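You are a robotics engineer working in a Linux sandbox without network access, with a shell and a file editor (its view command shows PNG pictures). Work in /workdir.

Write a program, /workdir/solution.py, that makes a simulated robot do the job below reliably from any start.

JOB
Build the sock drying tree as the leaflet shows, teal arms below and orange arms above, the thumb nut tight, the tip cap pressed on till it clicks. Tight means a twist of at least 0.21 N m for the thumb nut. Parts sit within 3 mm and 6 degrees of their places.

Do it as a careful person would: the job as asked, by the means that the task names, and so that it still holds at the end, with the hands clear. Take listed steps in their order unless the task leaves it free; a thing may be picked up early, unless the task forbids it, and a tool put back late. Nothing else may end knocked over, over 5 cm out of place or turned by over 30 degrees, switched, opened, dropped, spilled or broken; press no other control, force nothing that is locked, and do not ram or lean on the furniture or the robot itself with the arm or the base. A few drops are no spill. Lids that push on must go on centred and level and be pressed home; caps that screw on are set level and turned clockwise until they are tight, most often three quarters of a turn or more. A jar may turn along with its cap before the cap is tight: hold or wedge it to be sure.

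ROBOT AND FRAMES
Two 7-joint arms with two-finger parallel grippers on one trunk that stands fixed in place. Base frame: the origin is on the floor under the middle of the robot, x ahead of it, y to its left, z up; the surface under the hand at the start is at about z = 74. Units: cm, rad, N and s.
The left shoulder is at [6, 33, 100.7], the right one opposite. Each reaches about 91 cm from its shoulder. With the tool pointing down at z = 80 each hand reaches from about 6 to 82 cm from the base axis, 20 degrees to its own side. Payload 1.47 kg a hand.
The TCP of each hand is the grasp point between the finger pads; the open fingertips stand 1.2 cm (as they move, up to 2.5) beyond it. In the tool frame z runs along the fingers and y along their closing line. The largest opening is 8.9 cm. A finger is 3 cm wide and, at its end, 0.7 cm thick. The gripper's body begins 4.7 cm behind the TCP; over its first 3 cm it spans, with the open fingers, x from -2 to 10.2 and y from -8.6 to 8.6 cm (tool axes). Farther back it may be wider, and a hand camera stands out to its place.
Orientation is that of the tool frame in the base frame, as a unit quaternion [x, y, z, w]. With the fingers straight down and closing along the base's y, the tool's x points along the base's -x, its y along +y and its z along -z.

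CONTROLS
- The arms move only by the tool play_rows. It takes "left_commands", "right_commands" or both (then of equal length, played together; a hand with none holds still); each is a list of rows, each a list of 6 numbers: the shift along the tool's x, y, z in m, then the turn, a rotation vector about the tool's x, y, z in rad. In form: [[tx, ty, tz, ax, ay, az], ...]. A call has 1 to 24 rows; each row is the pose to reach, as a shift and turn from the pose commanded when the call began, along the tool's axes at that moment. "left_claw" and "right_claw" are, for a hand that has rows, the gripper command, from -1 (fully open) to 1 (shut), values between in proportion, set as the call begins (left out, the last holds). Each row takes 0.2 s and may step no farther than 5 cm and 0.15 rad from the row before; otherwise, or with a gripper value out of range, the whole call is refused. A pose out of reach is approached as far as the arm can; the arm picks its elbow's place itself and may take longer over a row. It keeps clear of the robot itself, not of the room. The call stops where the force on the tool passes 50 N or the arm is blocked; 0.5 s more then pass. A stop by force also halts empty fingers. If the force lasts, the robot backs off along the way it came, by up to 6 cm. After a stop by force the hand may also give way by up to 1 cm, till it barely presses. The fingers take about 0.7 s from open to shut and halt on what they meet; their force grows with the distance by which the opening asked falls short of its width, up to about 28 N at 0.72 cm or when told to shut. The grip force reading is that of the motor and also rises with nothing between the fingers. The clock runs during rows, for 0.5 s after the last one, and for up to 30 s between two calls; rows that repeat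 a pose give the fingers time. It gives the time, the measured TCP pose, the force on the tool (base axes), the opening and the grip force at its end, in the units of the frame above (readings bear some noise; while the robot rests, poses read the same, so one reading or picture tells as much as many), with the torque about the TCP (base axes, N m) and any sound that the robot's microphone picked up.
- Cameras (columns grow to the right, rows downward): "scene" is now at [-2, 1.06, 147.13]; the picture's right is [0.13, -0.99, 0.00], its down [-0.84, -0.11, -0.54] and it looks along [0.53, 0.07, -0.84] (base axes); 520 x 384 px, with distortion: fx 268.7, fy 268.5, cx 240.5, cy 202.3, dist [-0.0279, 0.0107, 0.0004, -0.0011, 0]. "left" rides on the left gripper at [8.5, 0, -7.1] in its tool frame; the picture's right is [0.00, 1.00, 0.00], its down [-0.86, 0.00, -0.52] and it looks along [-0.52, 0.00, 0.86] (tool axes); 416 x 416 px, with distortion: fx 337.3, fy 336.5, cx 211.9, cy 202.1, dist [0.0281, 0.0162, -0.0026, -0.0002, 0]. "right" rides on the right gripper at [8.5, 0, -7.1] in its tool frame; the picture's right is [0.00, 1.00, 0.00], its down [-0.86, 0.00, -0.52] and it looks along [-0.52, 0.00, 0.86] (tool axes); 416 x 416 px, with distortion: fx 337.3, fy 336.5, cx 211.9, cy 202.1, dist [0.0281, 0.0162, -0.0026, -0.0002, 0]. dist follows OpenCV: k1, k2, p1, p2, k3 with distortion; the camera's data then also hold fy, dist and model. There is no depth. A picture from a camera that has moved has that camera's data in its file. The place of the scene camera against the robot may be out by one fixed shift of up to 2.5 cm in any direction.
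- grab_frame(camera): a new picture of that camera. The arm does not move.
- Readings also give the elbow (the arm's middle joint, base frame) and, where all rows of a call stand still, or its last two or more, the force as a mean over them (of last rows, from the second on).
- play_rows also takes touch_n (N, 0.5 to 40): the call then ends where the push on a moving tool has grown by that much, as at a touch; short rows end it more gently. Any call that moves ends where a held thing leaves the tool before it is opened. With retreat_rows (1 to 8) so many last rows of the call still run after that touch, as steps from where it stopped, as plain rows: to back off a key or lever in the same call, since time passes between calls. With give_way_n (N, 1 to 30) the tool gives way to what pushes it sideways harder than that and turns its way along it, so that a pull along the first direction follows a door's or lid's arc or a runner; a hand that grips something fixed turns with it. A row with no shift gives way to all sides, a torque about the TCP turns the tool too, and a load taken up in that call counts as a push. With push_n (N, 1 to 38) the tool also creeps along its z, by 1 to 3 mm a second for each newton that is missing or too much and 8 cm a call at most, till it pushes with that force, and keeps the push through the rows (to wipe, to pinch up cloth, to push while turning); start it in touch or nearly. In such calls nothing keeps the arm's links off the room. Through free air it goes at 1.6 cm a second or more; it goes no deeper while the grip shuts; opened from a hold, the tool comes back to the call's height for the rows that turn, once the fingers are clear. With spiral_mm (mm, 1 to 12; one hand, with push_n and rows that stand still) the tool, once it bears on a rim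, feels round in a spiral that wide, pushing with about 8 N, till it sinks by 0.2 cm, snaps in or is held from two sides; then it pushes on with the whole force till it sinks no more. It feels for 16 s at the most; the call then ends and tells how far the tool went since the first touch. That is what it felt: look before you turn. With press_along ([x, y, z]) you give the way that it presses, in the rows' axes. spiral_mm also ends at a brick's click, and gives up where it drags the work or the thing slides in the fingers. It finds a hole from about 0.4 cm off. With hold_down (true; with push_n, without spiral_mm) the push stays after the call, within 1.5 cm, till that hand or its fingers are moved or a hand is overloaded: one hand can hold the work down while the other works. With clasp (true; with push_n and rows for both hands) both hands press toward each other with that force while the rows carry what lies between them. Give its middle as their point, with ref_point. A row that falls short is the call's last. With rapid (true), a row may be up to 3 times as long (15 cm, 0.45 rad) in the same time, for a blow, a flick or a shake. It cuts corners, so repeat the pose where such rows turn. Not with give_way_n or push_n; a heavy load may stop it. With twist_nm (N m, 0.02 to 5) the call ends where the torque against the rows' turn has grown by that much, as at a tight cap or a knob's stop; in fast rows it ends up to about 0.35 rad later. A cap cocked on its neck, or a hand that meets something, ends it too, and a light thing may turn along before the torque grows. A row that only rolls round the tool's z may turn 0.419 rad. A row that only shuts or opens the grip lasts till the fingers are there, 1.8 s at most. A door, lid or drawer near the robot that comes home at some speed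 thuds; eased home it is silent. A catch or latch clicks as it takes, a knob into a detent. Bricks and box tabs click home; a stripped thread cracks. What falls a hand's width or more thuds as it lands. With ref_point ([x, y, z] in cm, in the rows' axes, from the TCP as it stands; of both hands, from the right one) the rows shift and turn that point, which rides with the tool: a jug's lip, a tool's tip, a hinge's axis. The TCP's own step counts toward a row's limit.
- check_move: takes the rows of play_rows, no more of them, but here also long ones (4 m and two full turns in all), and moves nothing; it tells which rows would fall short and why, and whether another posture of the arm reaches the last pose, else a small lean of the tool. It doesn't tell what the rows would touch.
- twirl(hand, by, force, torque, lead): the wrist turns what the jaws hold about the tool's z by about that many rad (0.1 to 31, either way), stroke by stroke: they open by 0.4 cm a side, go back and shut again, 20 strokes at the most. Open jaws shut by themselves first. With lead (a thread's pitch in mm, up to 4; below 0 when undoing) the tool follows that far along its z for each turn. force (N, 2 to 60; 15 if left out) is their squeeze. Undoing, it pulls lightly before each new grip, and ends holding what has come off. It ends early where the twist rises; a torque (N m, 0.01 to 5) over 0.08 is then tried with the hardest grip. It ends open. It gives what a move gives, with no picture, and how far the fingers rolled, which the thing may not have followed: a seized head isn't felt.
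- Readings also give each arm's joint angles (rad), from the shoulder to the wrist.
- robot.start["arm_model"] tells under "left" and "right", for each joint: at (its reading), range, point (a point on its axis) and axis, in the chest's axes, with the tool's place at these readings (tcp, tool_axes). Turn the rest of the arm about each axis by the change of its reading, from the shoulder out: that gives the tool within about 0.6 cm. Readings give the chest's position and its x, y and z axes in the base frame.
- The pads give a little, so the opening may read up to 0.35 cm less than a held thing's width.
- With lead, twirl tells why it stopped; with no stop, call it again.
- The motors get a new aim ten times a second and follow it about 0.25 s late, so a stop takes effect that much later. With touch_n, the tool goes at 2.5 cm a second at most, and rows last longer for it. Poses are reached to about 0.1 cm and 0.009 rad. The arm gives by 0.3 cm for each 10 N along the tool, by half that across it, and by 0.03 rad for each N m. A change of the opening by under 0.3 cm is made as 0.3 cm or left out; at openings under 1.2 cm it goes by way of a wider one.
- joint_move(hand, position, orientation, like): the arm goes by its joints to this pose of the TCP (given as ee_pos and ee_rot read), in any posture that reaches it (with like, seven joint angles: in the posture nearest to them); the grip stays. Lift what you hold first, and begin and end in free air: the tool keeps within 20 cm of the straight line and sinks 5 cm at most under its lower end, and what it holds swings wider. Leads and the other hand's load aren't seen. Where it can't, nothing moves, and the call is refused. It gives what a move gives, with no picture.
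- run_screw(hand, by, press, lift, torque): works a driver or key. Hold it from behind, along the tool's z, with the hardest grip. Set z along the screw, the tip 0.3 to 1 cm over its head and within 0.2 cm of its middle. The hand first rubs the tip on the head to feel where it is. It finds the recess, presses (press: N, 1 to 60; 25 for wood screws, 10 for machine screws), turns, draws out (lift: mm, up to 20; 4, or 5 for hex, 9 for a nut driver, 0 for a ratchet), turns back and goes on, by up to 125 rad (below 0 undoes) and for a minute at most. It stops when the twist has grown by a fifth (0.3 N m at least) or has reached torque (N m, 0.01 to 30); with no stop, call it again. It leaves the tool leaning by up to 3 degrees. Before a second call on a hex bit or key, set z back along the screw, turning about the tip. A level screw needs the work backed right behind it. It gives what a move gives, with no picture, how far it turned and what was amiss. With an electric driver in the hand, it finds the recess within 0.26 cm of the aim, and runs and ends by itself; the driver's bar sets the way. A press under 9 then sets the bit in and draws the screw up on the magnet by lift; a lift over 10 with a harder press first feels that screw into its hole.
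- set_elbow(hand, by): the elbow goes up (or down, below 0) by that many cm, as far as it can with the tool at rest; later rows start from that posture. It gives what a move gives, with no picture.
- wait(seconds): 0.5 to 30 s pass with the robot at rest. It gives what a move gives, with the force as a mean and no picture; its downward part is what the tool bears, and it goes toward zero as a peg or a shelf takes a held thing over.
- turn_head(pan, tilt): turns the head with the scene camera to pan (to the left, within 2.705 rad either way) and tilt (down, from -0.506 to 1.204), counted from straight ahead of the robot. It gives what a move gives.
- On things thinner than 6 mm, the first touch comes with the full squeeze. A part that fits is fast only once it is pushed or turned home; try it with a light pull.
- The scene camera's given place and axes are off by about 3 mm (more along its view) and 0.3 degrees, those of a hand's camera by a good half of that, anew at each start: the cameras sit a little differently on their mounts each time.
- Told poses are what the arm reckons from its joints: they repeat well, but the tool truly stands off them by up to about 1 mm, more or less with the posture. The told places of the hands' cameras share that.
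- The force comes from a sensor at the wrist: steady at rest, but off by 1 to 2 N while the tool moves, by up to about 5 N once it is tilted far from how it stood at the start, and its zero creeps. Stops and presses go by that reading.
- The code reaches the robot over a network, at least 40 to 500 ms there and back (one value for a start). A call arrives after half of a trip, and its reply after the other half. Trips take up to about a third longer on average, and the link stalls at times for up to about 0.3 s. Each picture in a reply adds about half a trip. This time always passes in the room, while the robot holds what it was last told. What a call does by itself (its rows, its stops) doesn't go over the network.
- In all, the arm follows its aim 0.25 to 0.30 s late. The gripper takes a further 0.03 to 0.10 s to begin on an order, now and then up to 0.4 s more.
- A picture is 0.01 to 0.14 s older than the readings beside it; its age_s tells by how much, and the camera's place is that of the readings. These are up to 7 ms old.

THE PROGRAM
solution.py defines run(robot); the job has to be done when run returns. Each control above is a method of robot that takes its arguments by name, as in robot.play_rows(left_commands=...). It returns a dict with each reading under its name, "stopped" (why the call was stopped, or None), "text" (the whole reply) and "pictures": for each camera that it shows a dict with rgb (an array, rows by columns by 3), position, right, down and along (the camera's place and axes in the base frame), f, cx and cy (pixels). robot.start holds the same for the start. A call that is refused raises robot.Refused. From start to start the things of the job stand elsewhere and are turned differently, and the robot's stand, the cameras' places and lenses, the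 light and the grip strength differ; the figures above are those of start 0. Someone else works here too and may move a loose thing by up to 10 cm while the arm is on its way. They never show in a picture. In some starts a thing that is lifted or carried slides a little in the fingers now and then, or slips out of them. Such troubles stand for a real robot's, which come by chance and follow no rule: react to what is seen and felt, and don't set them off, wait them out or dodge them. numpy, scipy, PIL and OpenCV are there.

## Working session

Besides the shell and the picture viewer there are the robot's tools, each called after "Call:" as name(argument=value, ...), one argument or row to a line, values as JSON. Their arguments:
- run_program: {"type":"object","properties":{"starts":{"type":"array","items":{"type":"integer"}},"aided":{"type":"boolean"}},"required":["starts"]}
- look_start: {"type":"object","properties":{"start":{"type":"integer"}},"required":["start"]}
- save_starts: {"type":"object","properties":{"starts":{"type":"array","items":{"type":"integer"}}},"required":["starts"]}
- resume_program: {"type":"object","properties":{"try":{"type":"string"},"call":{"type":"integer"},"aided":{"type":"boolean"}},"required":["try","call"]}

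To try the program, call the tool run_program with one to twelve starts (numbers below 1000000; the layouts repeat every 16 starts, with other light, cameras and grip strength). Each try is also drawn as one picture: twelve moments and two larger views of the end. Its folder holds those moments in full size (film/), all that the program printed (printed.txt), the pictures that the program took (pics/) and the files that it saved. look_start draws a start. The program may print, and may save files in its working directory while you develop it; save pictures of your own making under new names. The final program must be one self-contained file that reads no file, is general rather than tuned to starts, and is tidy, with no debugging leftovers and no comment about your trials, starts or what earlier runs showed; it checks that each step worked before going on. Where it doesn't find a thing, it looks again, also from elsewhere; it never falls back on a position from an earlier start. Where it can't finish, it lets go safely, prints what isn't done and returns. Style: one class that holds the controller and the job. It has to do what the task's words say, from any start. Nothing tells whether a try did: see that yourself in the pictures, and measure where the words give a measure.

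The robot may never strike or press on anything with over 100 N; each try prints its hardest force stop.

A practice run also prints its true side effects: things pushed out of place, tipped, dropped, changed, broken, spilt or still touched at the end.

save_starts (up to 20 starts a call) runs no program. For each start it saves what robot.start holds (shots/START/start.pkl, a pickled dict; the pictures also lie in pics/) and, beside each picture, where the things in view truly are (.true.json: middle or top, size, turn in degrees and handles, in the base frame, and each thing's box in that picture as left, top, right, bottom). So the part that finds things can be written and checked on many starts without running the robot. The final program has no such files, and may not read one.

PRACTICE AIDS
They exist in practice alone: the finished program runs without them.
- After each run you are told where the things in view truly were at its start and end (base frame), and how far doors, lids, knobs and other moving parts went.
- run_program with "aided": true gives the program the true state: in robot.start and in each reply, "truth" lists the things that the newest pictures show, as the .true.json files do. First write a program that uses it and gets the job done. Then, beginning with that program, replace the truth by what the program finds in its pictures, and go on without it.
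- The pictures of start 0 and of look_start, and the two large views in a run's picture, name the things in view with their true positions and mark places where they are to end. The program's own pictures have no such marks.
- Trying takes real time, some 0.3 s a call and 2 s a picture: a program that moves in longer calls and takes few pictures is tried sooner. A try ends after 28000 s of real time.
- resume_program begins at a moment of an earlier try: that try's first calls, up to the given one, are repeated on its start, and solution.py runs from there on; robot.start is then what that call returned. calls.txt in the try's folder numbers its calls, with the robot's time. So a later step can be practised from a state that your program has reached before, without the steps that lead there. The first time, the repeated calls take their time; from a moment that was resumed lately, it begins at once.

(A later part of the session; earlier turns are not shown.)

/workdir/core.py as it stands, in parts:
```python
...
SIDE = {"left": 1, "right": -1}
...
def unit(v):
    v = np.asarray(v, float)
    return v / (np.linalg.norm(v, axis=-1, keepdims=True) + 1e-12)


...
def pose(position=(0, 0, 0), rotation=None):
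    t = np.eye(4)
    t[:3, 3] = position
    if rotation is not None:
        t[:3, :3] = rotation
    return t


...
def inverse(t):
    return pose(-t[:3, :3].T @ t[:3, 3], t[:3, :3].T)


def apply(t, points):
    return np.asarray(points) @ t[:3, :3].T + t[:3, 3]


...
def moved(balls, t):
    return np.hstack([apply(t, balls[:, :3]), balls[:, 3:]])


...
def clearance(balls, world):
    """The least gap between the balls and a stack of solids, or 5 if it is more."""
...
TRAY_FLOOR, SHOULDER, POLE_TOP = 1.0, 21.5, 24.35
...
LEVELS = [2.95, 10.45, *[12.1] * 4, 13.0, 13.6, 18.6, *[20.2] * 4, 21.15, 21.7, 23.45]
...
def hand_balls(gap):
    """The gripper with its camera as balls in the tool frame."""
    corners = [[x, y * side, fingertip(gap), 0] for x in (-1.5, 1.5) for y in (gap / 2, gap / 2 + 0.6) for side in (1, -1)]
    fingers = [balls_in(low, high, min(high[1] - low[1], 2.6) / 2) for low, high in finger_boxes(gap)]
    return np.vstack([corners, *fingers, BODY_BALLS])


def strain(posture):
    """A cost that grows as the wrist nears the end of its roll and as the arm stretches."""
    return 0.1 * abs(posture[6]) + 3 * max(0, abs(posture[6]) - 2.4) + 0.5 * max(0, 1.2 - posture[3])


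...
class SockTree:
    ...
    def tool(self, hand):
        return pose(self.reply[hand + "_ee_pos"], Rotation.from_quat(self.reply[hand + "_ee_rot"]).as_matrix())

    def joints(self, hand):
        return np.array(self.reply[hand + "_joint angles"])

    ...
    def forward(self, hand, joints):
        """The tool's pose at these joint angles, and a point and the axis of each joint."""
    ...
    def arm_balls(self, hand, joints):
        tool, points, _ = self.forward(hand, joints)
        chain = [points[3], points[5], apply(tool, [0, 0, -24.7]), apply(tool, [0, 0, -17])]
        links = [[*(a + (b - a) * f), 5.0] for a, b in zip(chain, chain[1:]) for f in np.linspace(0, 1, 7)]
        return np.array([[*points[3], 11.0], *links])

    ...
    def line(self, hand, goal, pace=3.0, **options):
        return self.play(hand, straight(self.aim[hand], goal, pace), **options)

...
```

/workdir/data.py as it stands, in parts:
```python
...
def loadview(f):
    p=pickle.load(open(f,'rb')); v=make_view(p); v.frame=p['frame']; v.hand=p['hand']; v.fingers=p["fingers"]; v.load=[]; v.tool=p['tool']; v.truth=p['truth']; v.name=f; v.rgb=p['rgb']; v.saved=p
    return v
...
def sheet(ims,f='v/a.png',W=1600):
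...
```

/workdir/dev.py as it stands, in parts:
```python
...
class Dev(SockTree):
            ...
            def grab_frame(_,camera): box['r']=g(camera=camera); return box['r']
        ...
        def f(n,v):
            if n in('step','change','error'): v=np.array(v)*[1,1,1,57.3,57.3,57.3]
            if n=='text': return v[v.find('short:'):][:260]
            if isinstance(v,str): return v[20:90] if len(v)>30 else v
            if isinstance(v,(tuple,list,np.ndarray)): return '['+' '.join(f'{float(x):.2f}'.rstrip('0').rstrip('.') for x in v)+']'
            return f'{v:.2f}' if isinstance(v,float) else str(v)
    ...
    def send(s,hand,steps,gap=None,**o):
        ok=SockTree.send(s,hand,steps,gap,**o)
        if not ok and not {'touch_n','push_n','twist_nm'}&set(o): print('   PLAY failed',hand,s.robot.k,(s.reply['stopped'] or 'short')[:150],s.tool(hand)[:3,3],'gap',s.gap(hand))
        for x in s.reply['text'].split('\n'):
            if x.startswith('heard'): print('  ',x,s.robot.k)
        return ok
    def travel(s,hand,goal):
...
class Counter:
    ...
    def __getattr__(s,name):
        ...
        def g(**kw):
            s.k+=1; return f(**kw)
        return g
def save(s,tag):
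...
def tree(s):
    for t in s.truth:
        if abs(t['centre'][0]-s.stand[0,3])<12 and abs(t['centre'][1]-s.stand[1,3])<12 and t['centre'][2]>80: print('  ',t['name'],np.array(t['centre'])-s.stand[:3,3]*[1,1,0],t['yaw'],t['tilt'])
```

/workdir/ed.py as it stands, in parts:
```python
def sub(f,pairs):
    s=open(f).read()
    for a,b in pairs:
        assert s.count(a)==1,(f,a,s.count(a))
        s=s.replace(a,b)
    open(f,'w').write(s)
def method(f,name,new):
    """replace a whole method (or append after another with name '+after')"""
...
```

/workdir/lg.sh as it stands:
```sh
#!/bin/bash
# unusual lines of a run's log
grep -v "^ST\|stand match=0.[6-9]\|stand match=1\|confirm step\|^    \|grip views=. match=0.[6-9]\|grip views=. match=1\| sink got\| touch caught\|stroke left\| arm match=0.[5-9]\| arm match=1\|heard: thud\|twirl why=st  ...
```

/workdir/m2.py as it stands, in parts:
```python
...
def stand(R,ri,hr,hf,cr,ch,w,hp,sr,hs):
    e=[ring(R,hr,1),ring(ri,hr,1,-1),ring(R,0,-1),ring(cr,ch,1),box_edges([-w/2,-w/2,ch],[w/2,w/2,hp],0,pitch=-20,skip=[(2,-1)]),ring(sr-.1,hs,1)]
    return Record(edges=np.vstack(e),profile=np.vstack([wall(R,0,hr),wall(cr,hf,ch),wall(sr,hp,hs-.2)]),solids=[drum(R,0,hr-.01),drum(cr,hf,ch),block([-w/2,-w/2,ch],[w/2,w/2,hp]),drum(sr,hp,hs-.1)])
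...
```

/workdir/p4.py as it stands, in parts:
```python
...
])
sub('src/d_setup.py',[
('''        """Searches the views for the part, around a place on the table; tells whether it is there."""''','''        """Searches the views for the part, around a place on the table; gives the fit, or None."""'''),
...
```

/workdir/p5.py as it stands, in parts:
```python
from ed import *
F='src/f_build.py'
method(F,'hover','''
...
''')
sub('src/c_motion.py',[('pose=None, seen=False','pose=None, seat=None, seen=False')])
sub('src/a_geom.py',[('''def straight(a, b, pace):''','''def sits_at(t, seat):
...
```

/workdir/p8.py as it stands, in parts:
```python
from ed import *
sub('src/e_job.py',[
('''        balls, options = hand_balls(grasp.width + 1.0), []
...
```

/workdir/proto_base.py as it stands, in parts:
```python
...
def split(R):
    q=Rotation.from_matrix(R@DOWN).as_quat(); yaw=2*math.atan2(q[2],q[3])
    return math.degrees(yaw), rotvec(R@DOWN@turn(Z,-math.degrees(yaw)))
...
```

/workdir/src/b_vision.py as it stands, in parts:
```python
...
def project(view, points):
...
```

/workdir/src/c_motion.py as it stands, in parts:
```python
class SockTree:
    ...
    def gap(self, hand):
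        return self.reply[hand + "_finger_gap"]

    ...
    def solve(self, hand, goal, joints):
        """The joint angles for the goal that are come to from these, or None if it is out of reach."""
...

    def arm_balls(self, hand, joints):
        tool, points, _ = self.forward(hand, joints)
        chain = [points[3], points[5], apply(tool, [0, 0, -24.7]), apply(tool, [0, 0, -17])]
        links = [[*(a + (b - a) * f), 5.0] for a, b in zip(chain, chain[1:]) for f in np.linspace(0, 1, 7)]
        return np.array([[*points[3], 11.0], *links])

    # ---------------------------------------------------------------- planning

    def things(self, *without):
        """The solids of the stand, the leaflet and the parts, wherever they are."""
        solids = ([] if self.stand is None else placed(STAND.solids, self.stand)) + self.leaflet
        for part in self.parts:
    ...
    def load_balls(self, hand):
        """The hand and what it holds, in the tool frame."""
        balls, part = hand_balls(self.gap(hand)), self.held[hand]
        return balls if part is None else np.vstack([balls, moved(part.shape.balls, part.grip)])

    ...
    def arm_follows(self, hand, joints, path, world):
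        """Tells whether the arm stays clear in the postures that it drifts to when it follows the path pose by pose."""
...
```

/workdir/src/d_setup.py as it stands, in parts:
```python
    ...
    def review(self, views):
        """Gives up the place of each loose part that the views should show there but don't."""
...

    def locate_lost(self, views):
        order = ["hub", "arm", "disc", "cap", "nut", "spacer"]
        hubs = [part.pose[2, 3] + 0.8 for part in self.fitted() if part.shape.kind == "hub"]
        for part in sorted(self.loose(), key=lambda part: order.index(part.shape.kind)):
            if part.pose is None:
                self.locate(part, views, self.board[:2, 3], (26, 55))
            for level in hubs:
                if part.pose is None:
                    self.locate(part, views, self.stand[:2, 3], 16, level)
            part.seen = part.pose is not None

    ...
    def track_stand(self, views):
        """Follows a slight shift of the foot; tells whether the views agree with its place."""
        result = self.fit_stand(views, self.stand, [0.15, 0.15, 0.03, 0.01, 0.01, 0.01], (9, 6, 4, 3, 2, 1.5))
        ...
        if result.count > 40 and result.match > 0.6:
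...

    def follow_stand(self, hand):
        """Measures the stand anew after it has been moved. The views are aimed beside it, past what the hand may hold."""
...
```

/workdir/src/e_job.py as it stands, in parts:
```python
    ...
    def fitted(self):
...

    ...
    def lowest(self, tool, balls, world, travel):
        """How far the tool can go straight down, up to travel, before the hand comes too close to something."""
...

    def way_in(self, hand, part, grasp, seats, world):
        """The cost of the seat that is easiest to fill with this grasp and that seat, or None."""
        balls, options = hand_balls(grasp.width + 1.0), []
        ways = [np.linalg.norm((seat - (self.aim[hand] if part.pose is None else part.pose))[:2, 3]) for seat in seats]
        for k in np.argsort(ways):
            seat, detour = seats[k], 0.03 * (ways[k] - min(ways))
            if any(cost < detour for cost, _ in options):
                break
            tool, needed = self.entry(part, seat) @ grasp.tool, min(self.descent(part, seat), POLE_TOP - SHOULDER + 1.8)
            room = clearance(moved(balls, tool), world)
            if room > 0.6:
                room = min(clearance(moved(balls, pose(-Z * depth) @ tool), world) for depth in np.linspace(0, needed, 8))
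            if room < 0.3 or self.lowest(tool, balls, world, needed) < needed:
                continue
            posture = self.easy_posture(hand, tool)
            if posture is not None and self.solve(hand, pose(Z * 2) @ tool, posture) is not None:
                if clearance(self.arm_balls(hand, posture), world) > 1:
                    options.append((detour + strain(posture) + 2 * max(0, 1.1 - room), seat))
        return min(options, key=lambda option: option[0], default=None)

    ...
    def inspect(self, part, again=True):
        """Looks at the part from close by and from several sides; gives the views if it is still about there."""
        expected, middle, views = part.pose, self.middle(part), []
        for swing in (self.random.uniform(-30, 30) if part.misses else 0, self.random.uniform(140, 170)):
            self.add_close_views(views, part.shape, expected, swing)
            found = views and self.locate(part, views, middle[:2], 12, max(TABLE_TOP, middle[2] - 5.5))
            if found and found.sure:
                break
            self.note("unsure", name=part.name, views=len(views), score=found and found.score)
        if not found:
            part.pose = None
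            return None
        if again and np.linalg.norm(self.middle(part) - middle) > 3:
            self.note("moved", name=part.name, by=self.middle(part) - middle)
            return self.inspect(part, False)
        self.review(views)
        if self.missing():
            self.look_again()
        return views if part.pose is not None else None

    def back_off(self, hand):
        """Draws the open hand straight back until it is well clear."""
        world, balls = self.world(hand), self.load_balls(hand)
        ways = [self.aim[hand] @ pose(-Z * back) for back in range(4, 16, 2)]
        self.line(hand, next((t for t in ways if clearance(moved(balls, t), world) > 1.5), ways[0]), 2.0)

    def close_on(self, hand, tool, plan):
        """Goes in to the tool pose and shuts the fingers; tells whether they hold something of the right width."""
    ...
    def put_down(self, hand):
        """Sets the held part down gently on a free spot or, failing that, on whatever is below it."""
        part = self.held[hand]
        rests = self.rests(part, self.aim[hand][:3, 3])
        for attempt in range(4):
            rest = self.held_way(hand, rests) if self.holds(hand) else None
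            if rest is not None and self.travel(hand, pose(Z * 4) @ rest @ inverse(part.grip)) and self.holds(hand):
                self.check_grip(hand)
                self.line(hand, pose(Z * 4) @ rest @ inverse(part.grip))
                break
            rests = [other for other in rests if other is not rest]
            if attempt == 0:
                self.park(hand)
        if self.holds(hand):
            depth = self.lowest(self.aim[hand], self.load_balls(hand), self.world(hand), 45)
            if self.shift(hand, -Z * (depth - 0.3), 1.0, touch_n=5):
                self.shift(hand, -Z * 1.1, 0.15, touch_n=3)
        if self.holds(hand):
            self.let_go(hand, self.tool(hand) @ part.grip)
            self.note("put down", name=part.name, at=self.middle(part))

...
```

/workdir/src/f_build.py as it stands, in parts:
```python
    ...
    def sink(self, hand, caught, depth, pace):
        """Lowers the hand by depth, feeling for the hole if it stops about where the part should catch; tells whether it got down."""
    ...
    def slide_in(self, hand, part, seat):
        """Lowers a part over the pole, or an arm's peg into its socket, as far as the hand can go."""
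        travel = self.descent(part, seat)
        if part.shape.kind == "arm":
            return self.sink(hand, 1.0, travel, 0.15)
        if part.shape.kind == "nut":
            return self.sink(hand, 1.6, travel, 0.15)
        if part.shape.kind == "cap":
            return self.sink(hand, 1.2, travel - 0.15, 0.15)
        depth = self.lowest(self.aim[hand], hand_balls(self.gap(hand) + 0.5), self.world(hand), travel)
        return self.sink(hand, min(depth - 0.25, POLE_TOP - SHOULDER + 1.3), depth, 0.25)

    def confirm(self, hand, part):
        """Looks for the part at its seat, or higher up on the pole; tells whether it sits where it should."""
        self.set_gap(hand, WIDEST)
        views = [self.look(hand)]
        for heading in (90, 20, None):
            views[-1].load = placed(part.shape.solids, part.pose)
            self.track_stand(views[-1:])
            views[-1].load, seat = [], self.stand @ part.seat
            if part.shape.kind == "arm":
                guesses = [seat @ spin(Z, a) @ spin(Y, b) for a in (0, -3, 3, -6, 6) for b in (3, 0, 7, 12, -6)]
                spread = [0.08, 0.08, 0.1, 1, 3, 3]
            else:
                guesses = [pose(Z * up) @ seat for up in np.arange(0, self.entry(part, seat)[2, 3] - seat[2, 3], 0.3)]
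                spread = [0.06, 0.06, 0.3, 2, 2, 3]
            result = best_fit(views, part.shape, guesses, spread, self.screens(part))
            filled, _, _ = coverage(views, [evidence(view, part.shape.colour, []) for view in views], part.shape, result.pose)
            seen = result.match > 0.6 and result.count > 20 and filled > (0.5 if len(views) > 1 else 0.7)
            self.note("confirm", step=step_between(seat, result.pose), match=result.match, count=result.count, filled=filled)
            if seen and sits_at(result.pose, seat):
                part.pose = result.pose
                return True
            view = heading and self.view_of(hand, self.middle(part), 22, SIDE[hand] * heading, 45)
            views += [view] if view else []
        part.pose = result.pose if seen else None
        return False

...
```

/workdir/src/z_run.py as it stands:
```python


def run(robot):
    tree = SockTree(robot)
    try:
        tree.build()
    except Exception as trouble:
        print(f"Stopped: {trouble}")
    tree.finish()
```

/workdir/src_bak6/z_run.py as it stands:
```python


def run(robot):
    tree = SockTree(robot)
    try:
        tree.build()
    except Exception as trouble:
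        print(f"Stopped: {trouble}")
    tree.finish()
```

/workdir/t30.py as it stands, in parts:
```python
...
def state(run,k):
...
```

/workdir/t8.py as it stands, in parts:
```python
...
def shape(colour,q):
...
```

View /workdir/v/a.png

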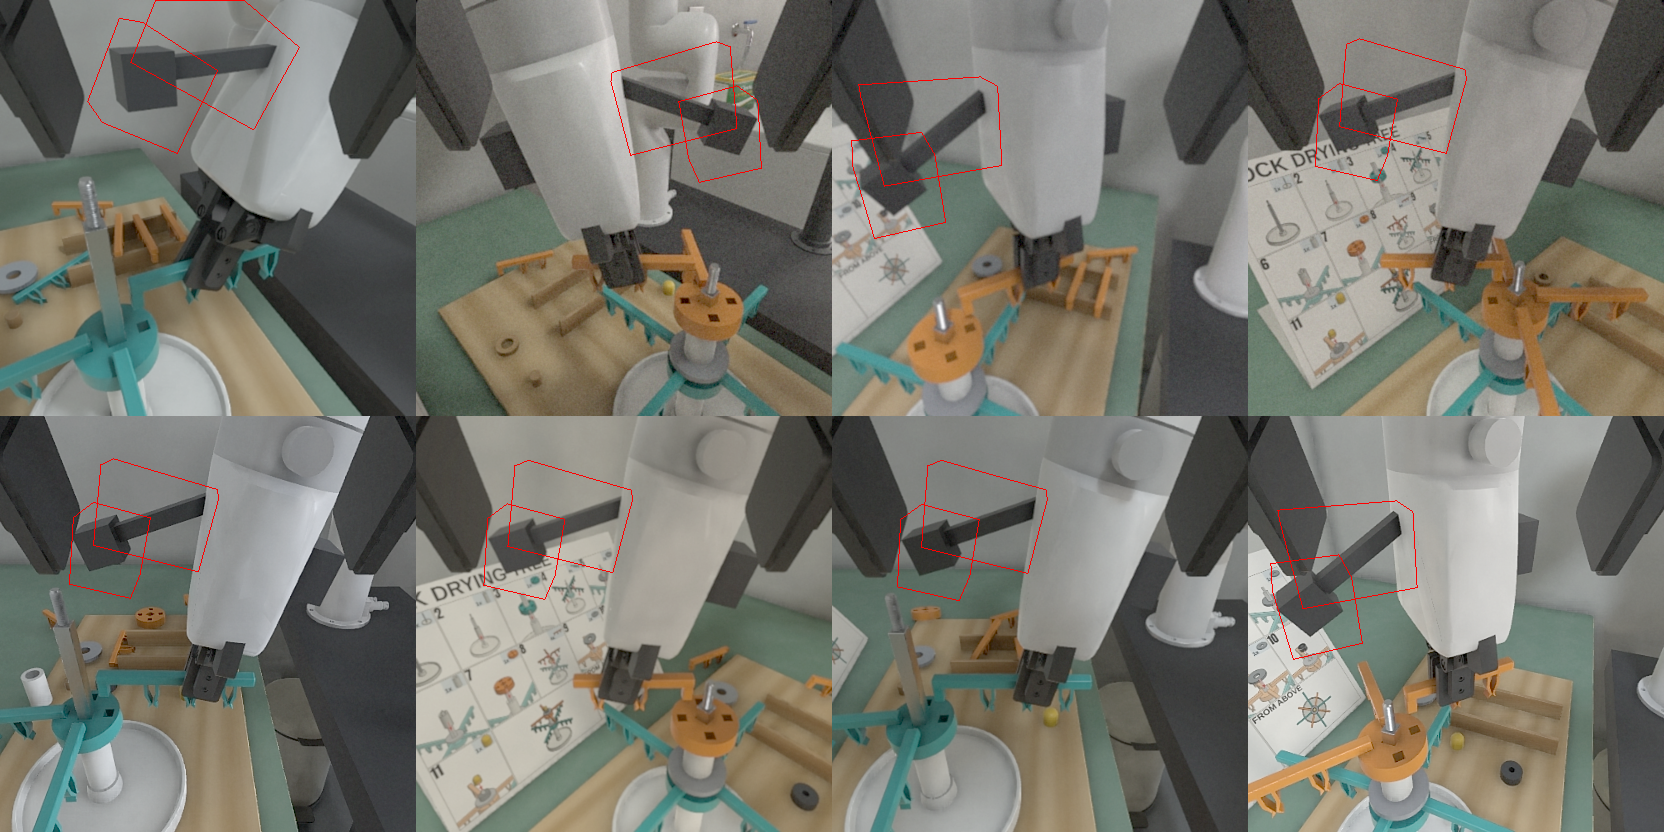

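```bash
cd /workdir; python3 - <<'E'
from data import *
d='runs/033_start67/film/'
a=cv2.imread(d+'03_112s.png'); b=cv2.imread(d+'10_1045s.png'); c=cv2.imread(d+'05_210s.png')
g=lambda i:(255*(cv2.cvtColor(i,cv2.COLOR_BGR2GRAY)/255)**.6).astype(np.uint8)
x=np.dstack([g(a),g(a),g(b)])
sheet([cv2.resize(x[80:300,60:480],None,fx=2.4,fy=2.4,interpolation=cv2.INTER_CUBIC),cv2.resize((255*(c[110:384,40:330]/255)**.6).astype(np.uint8),None,fx=2.6,fy=2.6,interpolation=cv2.INTER_CUBIC)],W=1900)
E
cat runs/033_start67/printed.txt | head -5 | cut -c1-200
```

```text
 1852/310 come near at=[40 -42 112]
   slow travel True 22 [ 40. -42. 112.]
Not done: long spacer, teal hub, teal arm, teal arm, teal arm, teal arm, lock disc, short spacer, orange hub, orange arm, orange arm, orange arm, orange arm, lock disc, thumb nut, tip cap, tightening 
^^^^^^
  File "solution.py", line 2023, in add
```

View /workdir/v/a.png

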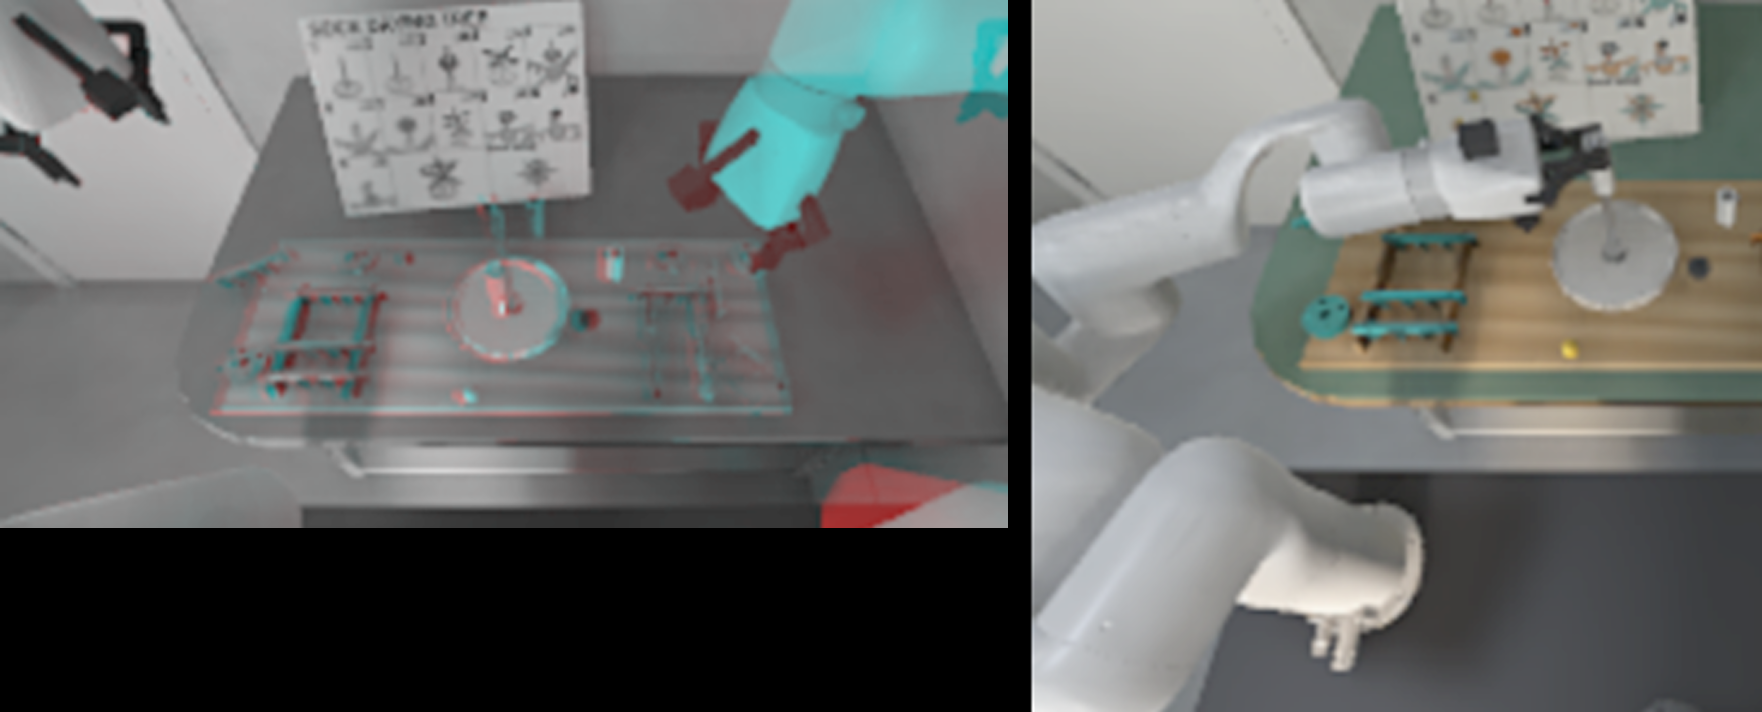

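```bash
cd /workdir; cat > e20.py <<'E'
def run(robot):
    st=robot.start; print([k for k in st.keys()][:40], list(st.get('pictures',{})))
    s=Dev.__new__(Dev); s.__dict__.update(robot=Counter(robot),reply=st,clicks=0,held={h:None for h in SIDE},white={})
    s.model=st.get('arm_model'); s.chest=pose(st["chest position"], np.array(st["chest axes"]).T); s.aim={h:s.tool(h) for h in SIDE}
    def rep(tag):
        s.rep('left',tag); print('  joints',s.joints('left'),'elbow',s.reply['left_elbow'])
        if s.model: print('  pts',s.forward('left',s.joints('left'))[1][[3,5,6]].ravel())
        r=robot.grab_frame(camera='scene'); print('  ',[(t['name'],t['centre']) for t in r['truth'] if 'spacer' in t['name']]); cv2.imwrite(f'x{tag}.png',r['pictures']['scene']['rgb'][...,::-1])
    rep('0')
    for k in range(1,7):
        s.line('left',s.aim['left']@pose(-Z*1.0),0.5); rep(str(k))
E
python3 mk.py e20.py
```

```text
(no output)
```

Call:
resume_program(
  try="033_start67",
  call=127,
  aided=true,
)

```text
start 67: the program ran to its end; ended at 229 s after 13 calls; force stops 0; side effects: tree board is still touched; picture: runs/034_start67/film.png
truly, at the start (base frame, cm): long spacer middle [61.1, 5.4, 77.7], turned -167.0 degrees; teal hub middle [35.3, 45.1, 76.0], turned 27.0 degrees; teal clip arm middle [32.3, 33.3, 77.5], turned 90.0 degrees; teal clip arm middle [36.8, 33.3, 77.5], turned 90.0 degrees; teal clip arm middle [51.5, 48.0, 76.6], turned 107.0 degrees; teal clip arm middle [45.8, 33.3, 77.5], turned 90.0 degrees; lock disc middle [54.3, 32.7, 76.3], turned -90.0 degrees; short spacer middle [51.8, -7.3, 77.7], turned 126.0 degrees; orange hub middle [54.0, -29.1, 76.0], turned -111.0 degrees; orange clip arm middle [35.0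, -26.2, 76.9], turned 41.0 degrees; orange clip arm middle [34.1, -18.6, 76.9], turned -177.0 degrees; orange clip arm middle [47.1, -22.3, 76.9], turned 0.0 degrees; orange clip arm middle [45.8, -15.3, 77.5], turned -90.0 degrees; lock disc middle [54.3, -16.3, 76.3], turned -90.0 degrees; thumb nut middle [42.8, -3.3, 75.9], turned 171.0 degrees; yellow tip cap middle [30.9, 13.0, 76.2], turned 49.0 degrees
truly, at the end (base frame, cm): long spacer middle [44.3, 11.1, 81.9], turned 58.0 degrees; teal hub middle [34.6, 47.9, 76.0], turned 27.0 degrees; teal clip arm middle [31.7, 36.1, 77.5], turned 90.0 degrees; teal clip arm middle [36.2, 36.1, 77.5], turned 90.0 degrees; teal clip arm middle [50.8, 51.0, 76.6], turned 107.0 degrees; teal clip arm middle [45.1, 36.1, 77.5], turned 90.0 degrees; lock disc middle [53.6, 35.7, 76.3], turned -90.0 degrees; short spacer middle [51.3, -4.4, 77.7], turned 126.0 degrees; orange hub middle [53.6, -26.2, 76.0], turned -111.0 degrees; orange clip arm middle [34.6, -23.4, 76.9], turned 41.0 degrees; orange clip arm middle [33.7, -15.8, 76.9], turned -177.0 degrees; orange clip arm middle [46.7, -19.3, 76.9], turned 1.0 degrees; orange clip arm middle [45.4, -12.4, 77.5], turned -90.0 degrees; lock disc middle [53.9, -13.3, 76.3], turned -90.0 degrees; thumb nut middle [42.3, -0.4, 75.9], turned 171.0 degrees; yellow tip cap middle [30.3, 15.8, 76.2], turned 49.0 degrees
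t the tool's z of", 'chest position', 'chest axes', 'head pan, tilt', 'truth', 'pictures', 'arm_model'] []
0 219.7 [44.38, 9.51, 88.54] F [0.7, 0.3, 3.6] T [0.53, 0.15, -0.15] gap 3.92 0.1  []
  joints [ 1.92 -1.68 -2.02  2.18 -2.69 -0.4  -2.42] elbow [20.31, 58.51, 95.19]
  pts [20.32 58.51 95.22 42.86 34.65 82.77 40.48 24.   88.5 ]
   [('long spacer', [44.8, 8.3, 81.9]), ('short spacer', [51.8, -7.3, 77.7])]
1 221.1 [44.05, 10.44, 88.53] F [0.6, 0.3, 3.7] T [0.55, 0.15, -0.13] gap 3.92 0.1  []
  joints [ 1.9  -1.67 -2.02  2.19 -2.7  -0.42 -2.41] elbow [19.7, 58.9, 95.61]
  pts [19.68 58.95 95.67 42.56 35.64 82.79 40.2  24.97 88.48]
   [('long spacer', [44.8, 8.3, 81.9]), ('short spacer', [51.8, -7.3, 77.7])]
2 222.6 [43.84, 11.42, 88.58] F [0.8, 0.3, 3.4] T [0.51, 0.15, -0.17] gap 3.92 0.1  []
  joints [ 1.87 -1.65 -2.03  2.19 -2.7  -0.44 -2.41] elbow [19.2, 59.3, 96.09]
  pts [19.14 59.31 96.1  42.36 36.56 82.83 39.95 25.89 88.51]
   [('long spacer', [44.8, 8.3, 81.9]), ('short spacer', [51.8, -7.3, 77.7])]
   PLAY failed left 3 short [43.22 11.95 88.92] gap 3.92
3 224.2 [43.22, 11.95, 88.92] F [0.5, 0.3, 3.5] T [0.52, 0.14, -0.11] gap 3.92 0.1  ['the left wrist leant on something, up to 25 N']
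  joints [ 1.86 -1.63 -2.04  2.21 -2.7  -0.47 -2.4 ] elbow [18.71, 59.59, 96.5]
  pts [18.7  59.59 96.52 42.07 37.12 83.04 39.49 26.52 88.78]
   [('long spacer', [44.7, 8.5, 81.9]), ('short spacer', [51.7, -7.0, 77.7])]
4 225.5 [42.99, 12.94, 88.94] F [0.6, 0.3, 3.5] T [0.51, 0.14, -0.13] gap 3.92 0.1  ['the left wrist leant on something, up to 28 N']
  joints [ 1.83 -1.62 -2.04  2.21 -2.71 -0.49 -2.4 ] elbow [18.1, 59.9, 97.0]
  pts [18.09 59.95 97.02 41.83 38.14 83.1  39.24 27.51 88.78]
   [('long spacer', [44.6, 9.5, 81.9]), ('short spacer', [51.6, -6.0, 77.7])]
5 226.8 [42.64, 13.69, 89.03] F [0.8, 0.3, 3.6] T [0.54, 0.14, -0.16] gap 3.92 0.1  ['the left wrist leant on something, up to 27 N']
  joints [ 1.82 -1.6  -2.05  2.21 -2.71 -0.52 -2.4 ] elbow [17.69, 60.21, 97.39]
  pts [17.63 60.2  97.4  41.64 38.89 83.17 38.94 28.3  88.88]
   [('long spacer', [44.4, 10.2, 81.9]), ('short spacer', [51.5, -5.3, 77.7])]
6 228.3 [42.35, 14.66, 89.11] F [0.7, 0.2, 3.8] T [0.56, 0.15, -0.15] gap 3.92 0.1  ['the left wrist leant on something, up to 31 N']
  joints [ 1.8  -1.59 -2.05  2.22 -2.72 -0.54 -2.39] elbow [17.0, 60.51, 97.81]
  pts [17.05 60.48 97.81 41.39 39.83 83.18 38.68 29.23 88.85]
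   [('long spacer', [44.3, 11.1, 81.9]), ('short spacer', [51.3, -4.4, 77.7])]
```

```bash
cd /workdir; python3 - <<'E'
from t30 import *
s=state('033_start66',1); q=np.array([1.92,-1.68,-2.02,2.18,-2.69,-0.4,-2.42])
t,p,a=s.forward('left',q); print(p[5],a[5],t[:3,3])
v=loadview('runs/033_start67/000_scene.pkl'); im=cv2.imread('runs/034_start67/x0.png'); K=3.5
im=cv2.resize((255*(im/255)**.6).astype(np.uint8),None,fx=K,fy=K,interpolation=cv2.INTER_CUBIC)
fore=unit(p[3]-p[5]); extra=np.array([[*(p[5]+7.5*a[5]),5],[*(p[5]+8*a[5]+9*fore),4],[*apply(t,[0,0,-27]),5]])
for col,B in (((0,0,255),s.arm_balls('left',q)),((255,0,0),extra)):
  for b in B:
    c=project(v,b[None,:3])[0]*K; cv2.circle(im,tuple(int(x) for x in c),int(K*b[3]*v.focus[0]/apply(inverse(v.frame),b[:3])[2]),col,1)
cv2.imwrite('v/a.png',im[400:1200,:1000])
E
```

```text
[42.81 34.71 82.63] [0.73 0.2  0.66] [44.37  9.57 88.39]
```

View /workdir/v/a.png

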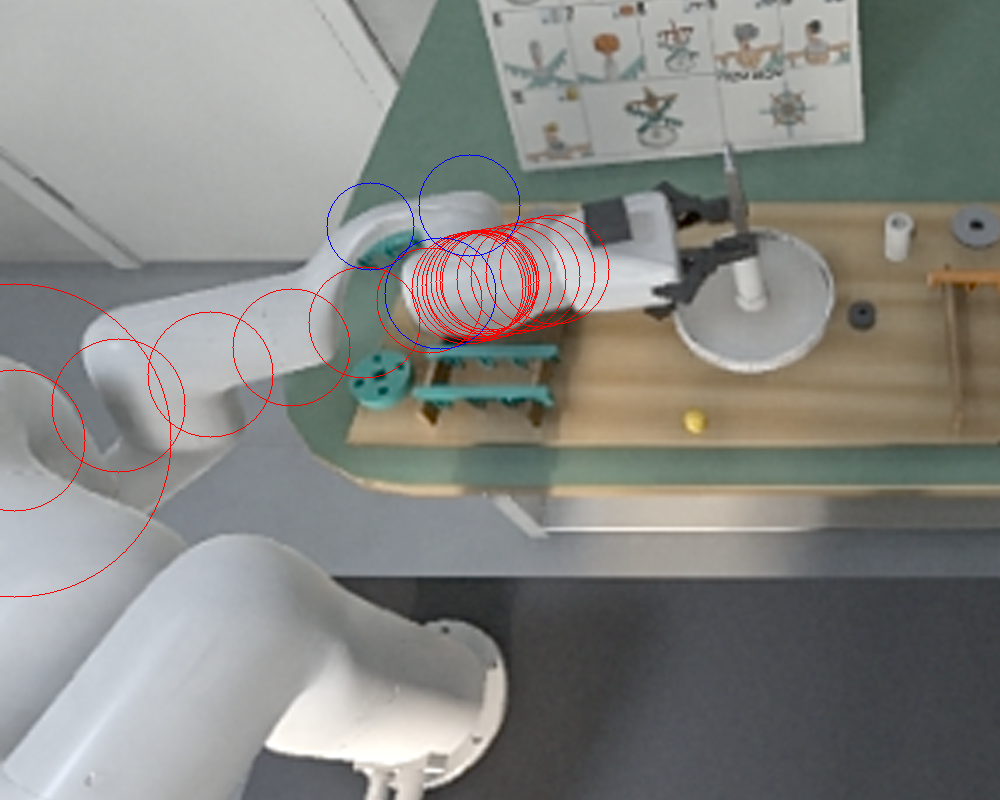

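```bash
cd /workdir; cat > /tmp/p1.py <<'E'
from ed import *
method('src/c_motion.py','arm_balls','''
    def arm_balls(self, hand, joints):
        """The elbow, the forearm with its bow to one side, and the wrist."""
        tool, points, axes = self.forward(hand, joints)
        elbow, wrist = points[3], points[5]
        back = axes[4] * (axes[4] @ (elbow - wrist))
        bow = wrist + 7 * axes[5] + 0.2 * back
        links = [(wrist + back, wrist), (wrist, apply(tool, -Z * 24.7)), apply(tool, [-Z * 26.5, -Z * 17])]
        balls = [[*centre, 5.0] for a, b in links for centre in np.linspace(a, b, 7)]
        return np.array([[*elbow, 11.0], [*(wrist + 5 * axes[5]), 4.8], [*bow, 3.5], *balls])
''')
method('src/e_job.py','+lowest','''
    def free_depth(self, hand, balls, travel):
        """How far these balls on the hand can go straight down from here, up to travel, with the wrist and the arm clear too."""
        world, joints = self.world(hand), self.joints(hand)
        travel = self.lowest(self.aim[hand], balls, world, travel)
        for depth in np.arange(1, travel + 1):
            joints = self.solve(hand, pose(-Z * depth) @ self.aim[hand], joints)
            if joints is None:
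                break
            if clearance(self.arm_balls(hand, joints), world) < min(0.3 * (depth - 5), 2):
                return depth - 1
        return travel
''')
sub('src/e_job.py',[
('''                if clearance(self.arm_balls(hand, posture), world) > 1:
                    options.append((detour + strain(posture) + 2 * max(0, 1.1 - room), seat))
''','''                if min(clearance(moved(self.arm_balls(hand, posture), pose(-Z * depth)), world) for depth in (0, needed)) > 1:
                    camera_below = max(0, -tool[2, 0] - 0.5)
                    options.append((detour + strain(posture) + 2 * max(0, 1.1 - room) + 3 * camera_below, seat))
'''),
('depth = self.lowest(self.aim[hand], self.load_balls(hand), self.world(hand), 45)','depth = self.free_depth(hand, self.load_balls(hand), 45)'),
('''        ways = [self.aim[hand] @ pose(-Z * back) for back in range(4, 16, 2)]
        self.line(hand, next((t for t in ways if clearance(moved(balls, t), world) > 1.5), ways[0]), 2.0)
''','''        ways = [self.aim[hand] @ pose(-Z * back) for back in range(4, 16, 2)]
        free = (t for t in ways if clearance(moved(balls, t), world) > 1.5 and self.arm_follows(hand, self.joints(hand), [t], world))
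        self.line(hand, next(free, ways[0]), 2.0)
'''),
])
sub('src/f_build.py',[
('depth = self.lowest(self.aim[hand], hand_balls(self.gap(hand) + 0.5), self.world(hand), travel)','depth = self.free_depth(hand, hand_balls(self.gap(hand) + 0.5), travel)'),
('''        return self.sink(hand, min(depth - 0.25, POLE_TOP - SHOULDER + 1.3), depth, 0.25)
''','''        return depth > POLE_TOP - SHOULDER and self.sink(hand, min(depth - 0.25, POLE_TOP - SHOULDER + 1.3), depth, 0.25)
'''),
('''            self.track_stand(views[-1:])
            views[-1].load, seat''','''            if not self.track_stand(views[-1:]) and len(views) == 2:
                self.follow_stand(hand)
            views[-1].load, seat'''),
])
sub('src/d_setup.py',[
('''        self.review(views)
        self.locate_lost(views)
''','''        if not self.track_stand(views):
            self.follow_stand("right")
        self.review(views)
        self.locate_lost(views)
'''),
('''        hubs = [part.pose[2, 3] + 0.8 for part in self.fitted() if part.shape.kind == "hub"]
''','''        levels = [part.pose[2, 3] + 0.8 for part in self.fitted() if part.shape.kind == "hub"]
'''),
('''            for level in hubs:
''','''            for level in levels + [self.stand[2, 3] + LEVELS[len(self.fitted())]] * (part.seat is not None):
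'''),
('''    def locate_lost(self, views):
''','''    def locate_lost(self, views):
        """Searches for each part that has no place: on the table, then up in the tree."""
'''),
])
sub('dev.py',[("""            if x.startswith('heard'): print('  ',x,s.robot.k)
""","""            if x.startswith('heard'): print('  ',x,s.robot.k)
"""),("""            s.k+=1; return f(**kw)
""","""            s.k+=1; r=f(**kw)
            for x in r.get('text','').split('\\n'):
                if any(w in x for w in('leant','ramm','struck','bump','blocked')) and name!='check_move': print('  LEAN',s.k,name,x[:140],r.get('left_ee_pos'),r.get('right_ee_pos'))
            return r
""")])
E
PYTHONPATH=. python3 /tmp/p1.py; python3 mk.py e4.py; for n in 64 66 68 69 73 78 79 70 71 72 74; do echo ---- $n; ./lg.sh 033_start$n 200 | grep -v "pick name\|^==\|foot heading\| sides errors\|turned\|spiral got=\[-\?0\(.[01][0-9]*\)\? -\?0\(.[01][0-9]*\)\? \|twists\|slow travel" | cut -c1-150; done
```

```text
---- 64
 683/67 put down name=short spacer at=[54.79 36.31 77.63]
 787/80 put down name=tip cap at=[32.6 -7.79 76.19]
 1336/132 not there match=0.16 count=147 filled=1.00 seen=0.00
 1349/132 moved name=orange hub by=[3.46 -3.94 -0.72]
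---- 66
   PLAY failed left 88 stopped in row 8 (left hand): the held thing left the tool; the commanded pose is now the measured one [53.24 18.06 97.51] gap 
 450/52 dropped name=long spacer at=[53.24 18.06 97.51]
 461/53 moved name=long spacer by=[6.57 0.11 -0.45]
 498/55 stand match=0.00 count=0 shift=[0 0 0]
 785/64 put down name=thumb nut at=[37.8 -4.76 75.94]
 861/76 put down name=tip cap at=[53.91 -8.74 76.28]
 1214/96 spiral got=[0.12 0.28 -2.03] 
   PLAY failed right 406 stopped in row 9 (right hand): the held thing left the tool; the commanded pose is now the measured one [ 53.48 -21.94  94.36
 1428/106 dropped name=orange hub at=[53.48 -21.94 94.36]
---- 68
   PLAY failed left 115 stopped in row 5 (left hand): the held thing left the tool; the commanded pose is now the measured one [47.63 37.   92.23] gap
 510/55 dropped name=teal hub at=[47.63 37 92.23]
 520/55 moved name=teal hub by=[-0.14 3.09 -1.73]
 664/62 put down name=short spacer at=[37.75 11.14 77.64]
 771/77 put down name=thumb nut at=[37.77 -14.85 75.69]
 998/93 come near at=[35.3 -1.05 111.9]
 1049/102 unstick hand=right joints=[2.03 -0.67 -0.89 1.77 -0.52 1.8 -1.24] at=[36.87 -11.26 115.47]
   PLAY failed left 323 stopped in row 20 (left hand): the held thing left the tool; the commanded pose is now the measured one [37.77  7.16 95.08] ga
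 1138/114 dropped name=teal arm at=[37.77 7.16 95.08]
 1152/116 moved name=teal arm by=[0.06 -5.01 -2.6]
 1163/118 no plan name=teal arm at=[37.48 1.7 75.84] axis=[-0.79 0.61 0.08]
 1193/126 meeting at=[40.74 25.43 88.89] grasp=[4.23 -0 1.26]
 1710/139 spiral got=[0.28 0.45 -2.01] 
 2485/179 unsure name=tip cap views=2 score=1.35
---- 69
 630/63 put down name=orange arm at=[39.8 -14.8 78.28]
 785/92 put down name=tip cap at=[41.75 13.15 76.05]
 947/104 review name=thumb nut filled=0.26 seen=2.30
---- 73
 598/67 put down name=thumb nut at=[37.76 16.24 75.78]
 881/87 come near at=[43.05 3.31 92.7]
---- 78
 453/55 not there match=0.12 count=163 filled=0.07 seen=26.73
 463/56 moved name=teal hub by=[-3.54 4.24 -0.71]
 558/61 put down name=short spacer at=[32.67 -4.78 77.76]
 645/80 put down name=tip cap at=[40.69 -8.73 76.4]
 1022/118 come near at=[38.55 8.15 92.72]
 1531/136 spiral got=[-0.28 -0.06 -1.89] 
   PLAY failed left 692 short [ 40.41  42.06 112.  ] gap 8.89
---- 79
 588/64 put down name=short spacer at=[27.73 -14.76 77.67]
 655/77 put down name=thumb nut at=[49.77 -36.78 75.81]
 869/133 put down name=tip cap at=[47.7 31.33 76.21]
   PLAY failed right 703 short [ 39.53 -42.04 112.01] gap 8.88
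 2495/246 follow match=0.57 step=[-0.23 0.04 -0.14 0 -0.01 0]
---- 70
 632/72 put down name=short spacer at=[49.65 36.19 77.67]
 722/84 put down name=thumb nut at=[31.71 18.13 75.86]
 1055/129 no plan name=teal arm at=[37.58 37.85 78.37] axis=[0 0 1]
 1094/136 meeting at=[32.47 -15.76 89.12] grasp=[8.13 -0 1.03]
 1197/138 spiral got=[-0.03 0.2 -2.44] 
 1678/164 spiral got=[-0.06 0.22 -2.08] 
 1931/174 spiral got=[0.2 0.04 -2.07] 
 2622/213 come near at=[21.04 22.36 82.04]
 2695/214 stand match=0.50 count=2 shift=[0.12 -0.03 0]
---- 71
 577/58 put down name=short spacer at=[36.74 -6.76 77.6]
 658/71 put down name=tip cap at=[32.71 -2.7 76.16]
 677/73 no plan name=teal arm at=[63.09 43.07 75.21] axis=[0.74 -0.67 0.03]
 708/77 wrong width gap=0.00
 711/77 close failed error=[0.05 -0.05 0.02 0.24 0.1 -0.14]
 728/80 no plan name=teal arm at=[62.63 43.54 75.24] axis=[0.82 -0.55 0.16]
 761/88 meeting at=[43.69 -12.5 89.14] grasp=[3.49 -0 2.22]
 1832/185 unsure name=thumb nut views=2 score=0.98
---- 72
 573/67 no plan name=teal arm at=[37.24 48.25 74.33] axis=[-0.18 0.98 -0]
 591/71 wrong width gap=0.00
 593/71 close failed error=[-0.04 -0.01 0.01 -0.07 0.1 0.02]
 606/73 unsure name=teal arm views=2 score=1.49
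 623/78 moved name=teal arm by=[8.83 -0.05 0.18]
 642/80 no plan name=teal arm at=[46.16 48.07 74.54] axis=[-0.16 0.94 -0.32]
 669/85 close failed error=[-0.01 -0.02 -0.93 -0.03 0.1 0.1]
 884/104 out of reach at=[33.24 10.81 104.73] rows=14 text=short: row 13, 14 (row 13: the arm would meet the other arm; short by 2.8 cm and 0.07 rad; 
 947/112 no plan name=teal arm at=[46.18 48.11 74.44] axis=[-0.17 0.99 0]
 991/127 meeting at=[38.41 -23.52 88.99] grasp=[3.49 -0 2.22]
 1851/208 come near at=[31.73 19.9 94.13]
---- 74
 543/66 put down name=short spacer at=[49.74 -29.86 77.58]
   PLAY failed right 152 stopped in row 3 (right hand): the arm was blocked; the commanded pose is now the measured one [ 49.64 -39.97  83.11] gap 3.8
 547/66 unstick hand=right joints=[-0.41 -0.36 0.6 1.79 0.21 1.64 -2.43] at=[41.85 -18.9 115.09]
 614/74 put down name=thumb nut at=[31.7 -11.77 75.79]
 1107/114 not there match=0.05 count=163 filled=0.06 seen=26.93
 1121/115 moved name=orange hub by=[4.68 -2.59 -0.77]
 1601/179 stand match=0.00 count=0 shift=[0 0 0]
```

```bash
cd /workdir; cat > e21.py <<'E'
def run(robot):
    st=robot.start
    s=Dev.__new__(Dev); s.__dict__.update(robot=Counter(robot),reply=st,clicks=0,held={h:None for h in SIDE},white={})
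    s.model=st.get('arm_model'); s.chest=pose(st["chest position"], np.array(st["chest axes"]).T); s.aim={h:s.tool(h) for h in SIDE}
    h='right'
    s.rep(h,''); print('  joints',s.joints(h),'elbow',s.reply[h+'_elbow']); print('  pts',s.forward(h,s.joints(h))[1][[3,5,6]].ravel(),s.tool(h))
    r=robot.turn_head(pan=-.8,tilt=.8); r=robot.grab_frame(camera='scene'); cv2.imwrite('x.png',r['pictures']['scene']['rgb'][...,::-1])
E
python3 mk.py e21.py
```

```text
(no output)
```

Call:
resume_program(
  try="033_start74",
  call=152,
  aided=true,
)

```text
start 74: the program ran to its end; ended at 258 s after 2 calls; force stops 0; side effects: none; picture: runs/035_start74/film.png
truly, at the start (base frame, cm): long spacer middle [55.4, 20.9, 77.7], turned 79.0 degrees; teal hub middle [38.8, 41.3, 76.0], turned 80.0 degrees; teal clip arm middle [27.3, 28.3, 77.5], turned 90.0 degrees; teal clip arm middle [31.8, 28.3, 77.5], turned 90.0 degrees; teal clip arm middle [52.2, 39.3, 76.9], turned 99.0 degrees; teal clip arm middle [40.8, 28.3, 77.5], turned 90.0 degrees; lock disc middle [49.3, 27.7, 76.3], turned -90.0 degrees; short spacer middle [57.0, -2.0, 75.4], turned 88.0 degrees; orange hub middle [45.0, -37.5, 75.6], turned 171.0 degrees; orange clip arm middle [36.5, -19.8, 77.5], turned -96.0 degrees; orange clip arm middle [56.5, -28.8, 75.7], turned -106.0 degrees; orange clip arm middle [36.0, -35.3, 76.8], turned -130.0 degrees; orange clip arm middle [27.3, -21.2, 77.5], turned 93.0 degrees; lock disc middle [49.3, -21.3, 76.3], turned -90.0 degrees; thumb nut middle [23.0, 0.0, 75.4], turned 146.0 degrees; yellow tip cap middle [28.4, 10.5, 76.2], turned -122.0 degrees
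truly, at the end (base frame, cm): long spacer middle [39.8, 3.2, 81.9], turned 172.0 degrees; teal hub middle [39.8, 3.2, 86.5], turned 91.0 degrees; teal clip arm middle [52.2, 39.3, 76.9], turned 99.0 degrees; teal clip arm middle [40.8, 28.3, 77.5], turned 90.0 degrees; lock disc middle [49.3, 27.7, 76.3], turned -90.0 degrees; short spacer middle [49.8, -29.9, 77.7], turned -75.0 degrees; orange hub middle [45.0, -37.5, 75.6], turned 171.0 degrees; orange clip arm middle [36.5, -19.8, 77.5], turned -96.0 degrees; orange clip arm middle [56.5, -28.8, 75.7], turned -106.0 degrees; orange clip arm middle [36.0, -35.3, 76.8], turned -130.0 degrees; orange clip arm middle [27.3, -21.2, 77.5], turned 93.0 degrees; lock disc middle [49.3, -21.3, 76.3], turned -90.0 degrees; thumb nut middle [23.0, 0.0, 75.4], turned 146.0 degrees; yellow tip cap middle [28.4, 10.5, 76.2], turned -122.0 degrees; weighted tree foot middle [39.8, 3.2, 87.4], turned -90.0 degrees
 256.7 [49.65, -39.96, 83.12] F [1.2, 0.8, 1.5] T [-0.23, 0.06, 0.2] gap 3.84 0.0 stopped in row 3 (right hand): the arm was blocked; the commanded pose is now the measured one ['the right wrist leant on something, up to 55 N', 'stops so far: 1']
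  joints [-0.81  0.68  0.25  1.83  0.74  1.54 -2.6 ] elbow [22.41, -48.41, 120.21]
  pts [ 22.43 -48.39 120.18  46.33 -61.01  97.77  50.25 -54.    88.42] [[ -0.05   1.    -0.04  49.65]
 [  0.35   0.06   0.93 -39.96]
 [  0.93   0.04  -0.35  83.12]
 [  0.     0.     0.     1.  ]]
```

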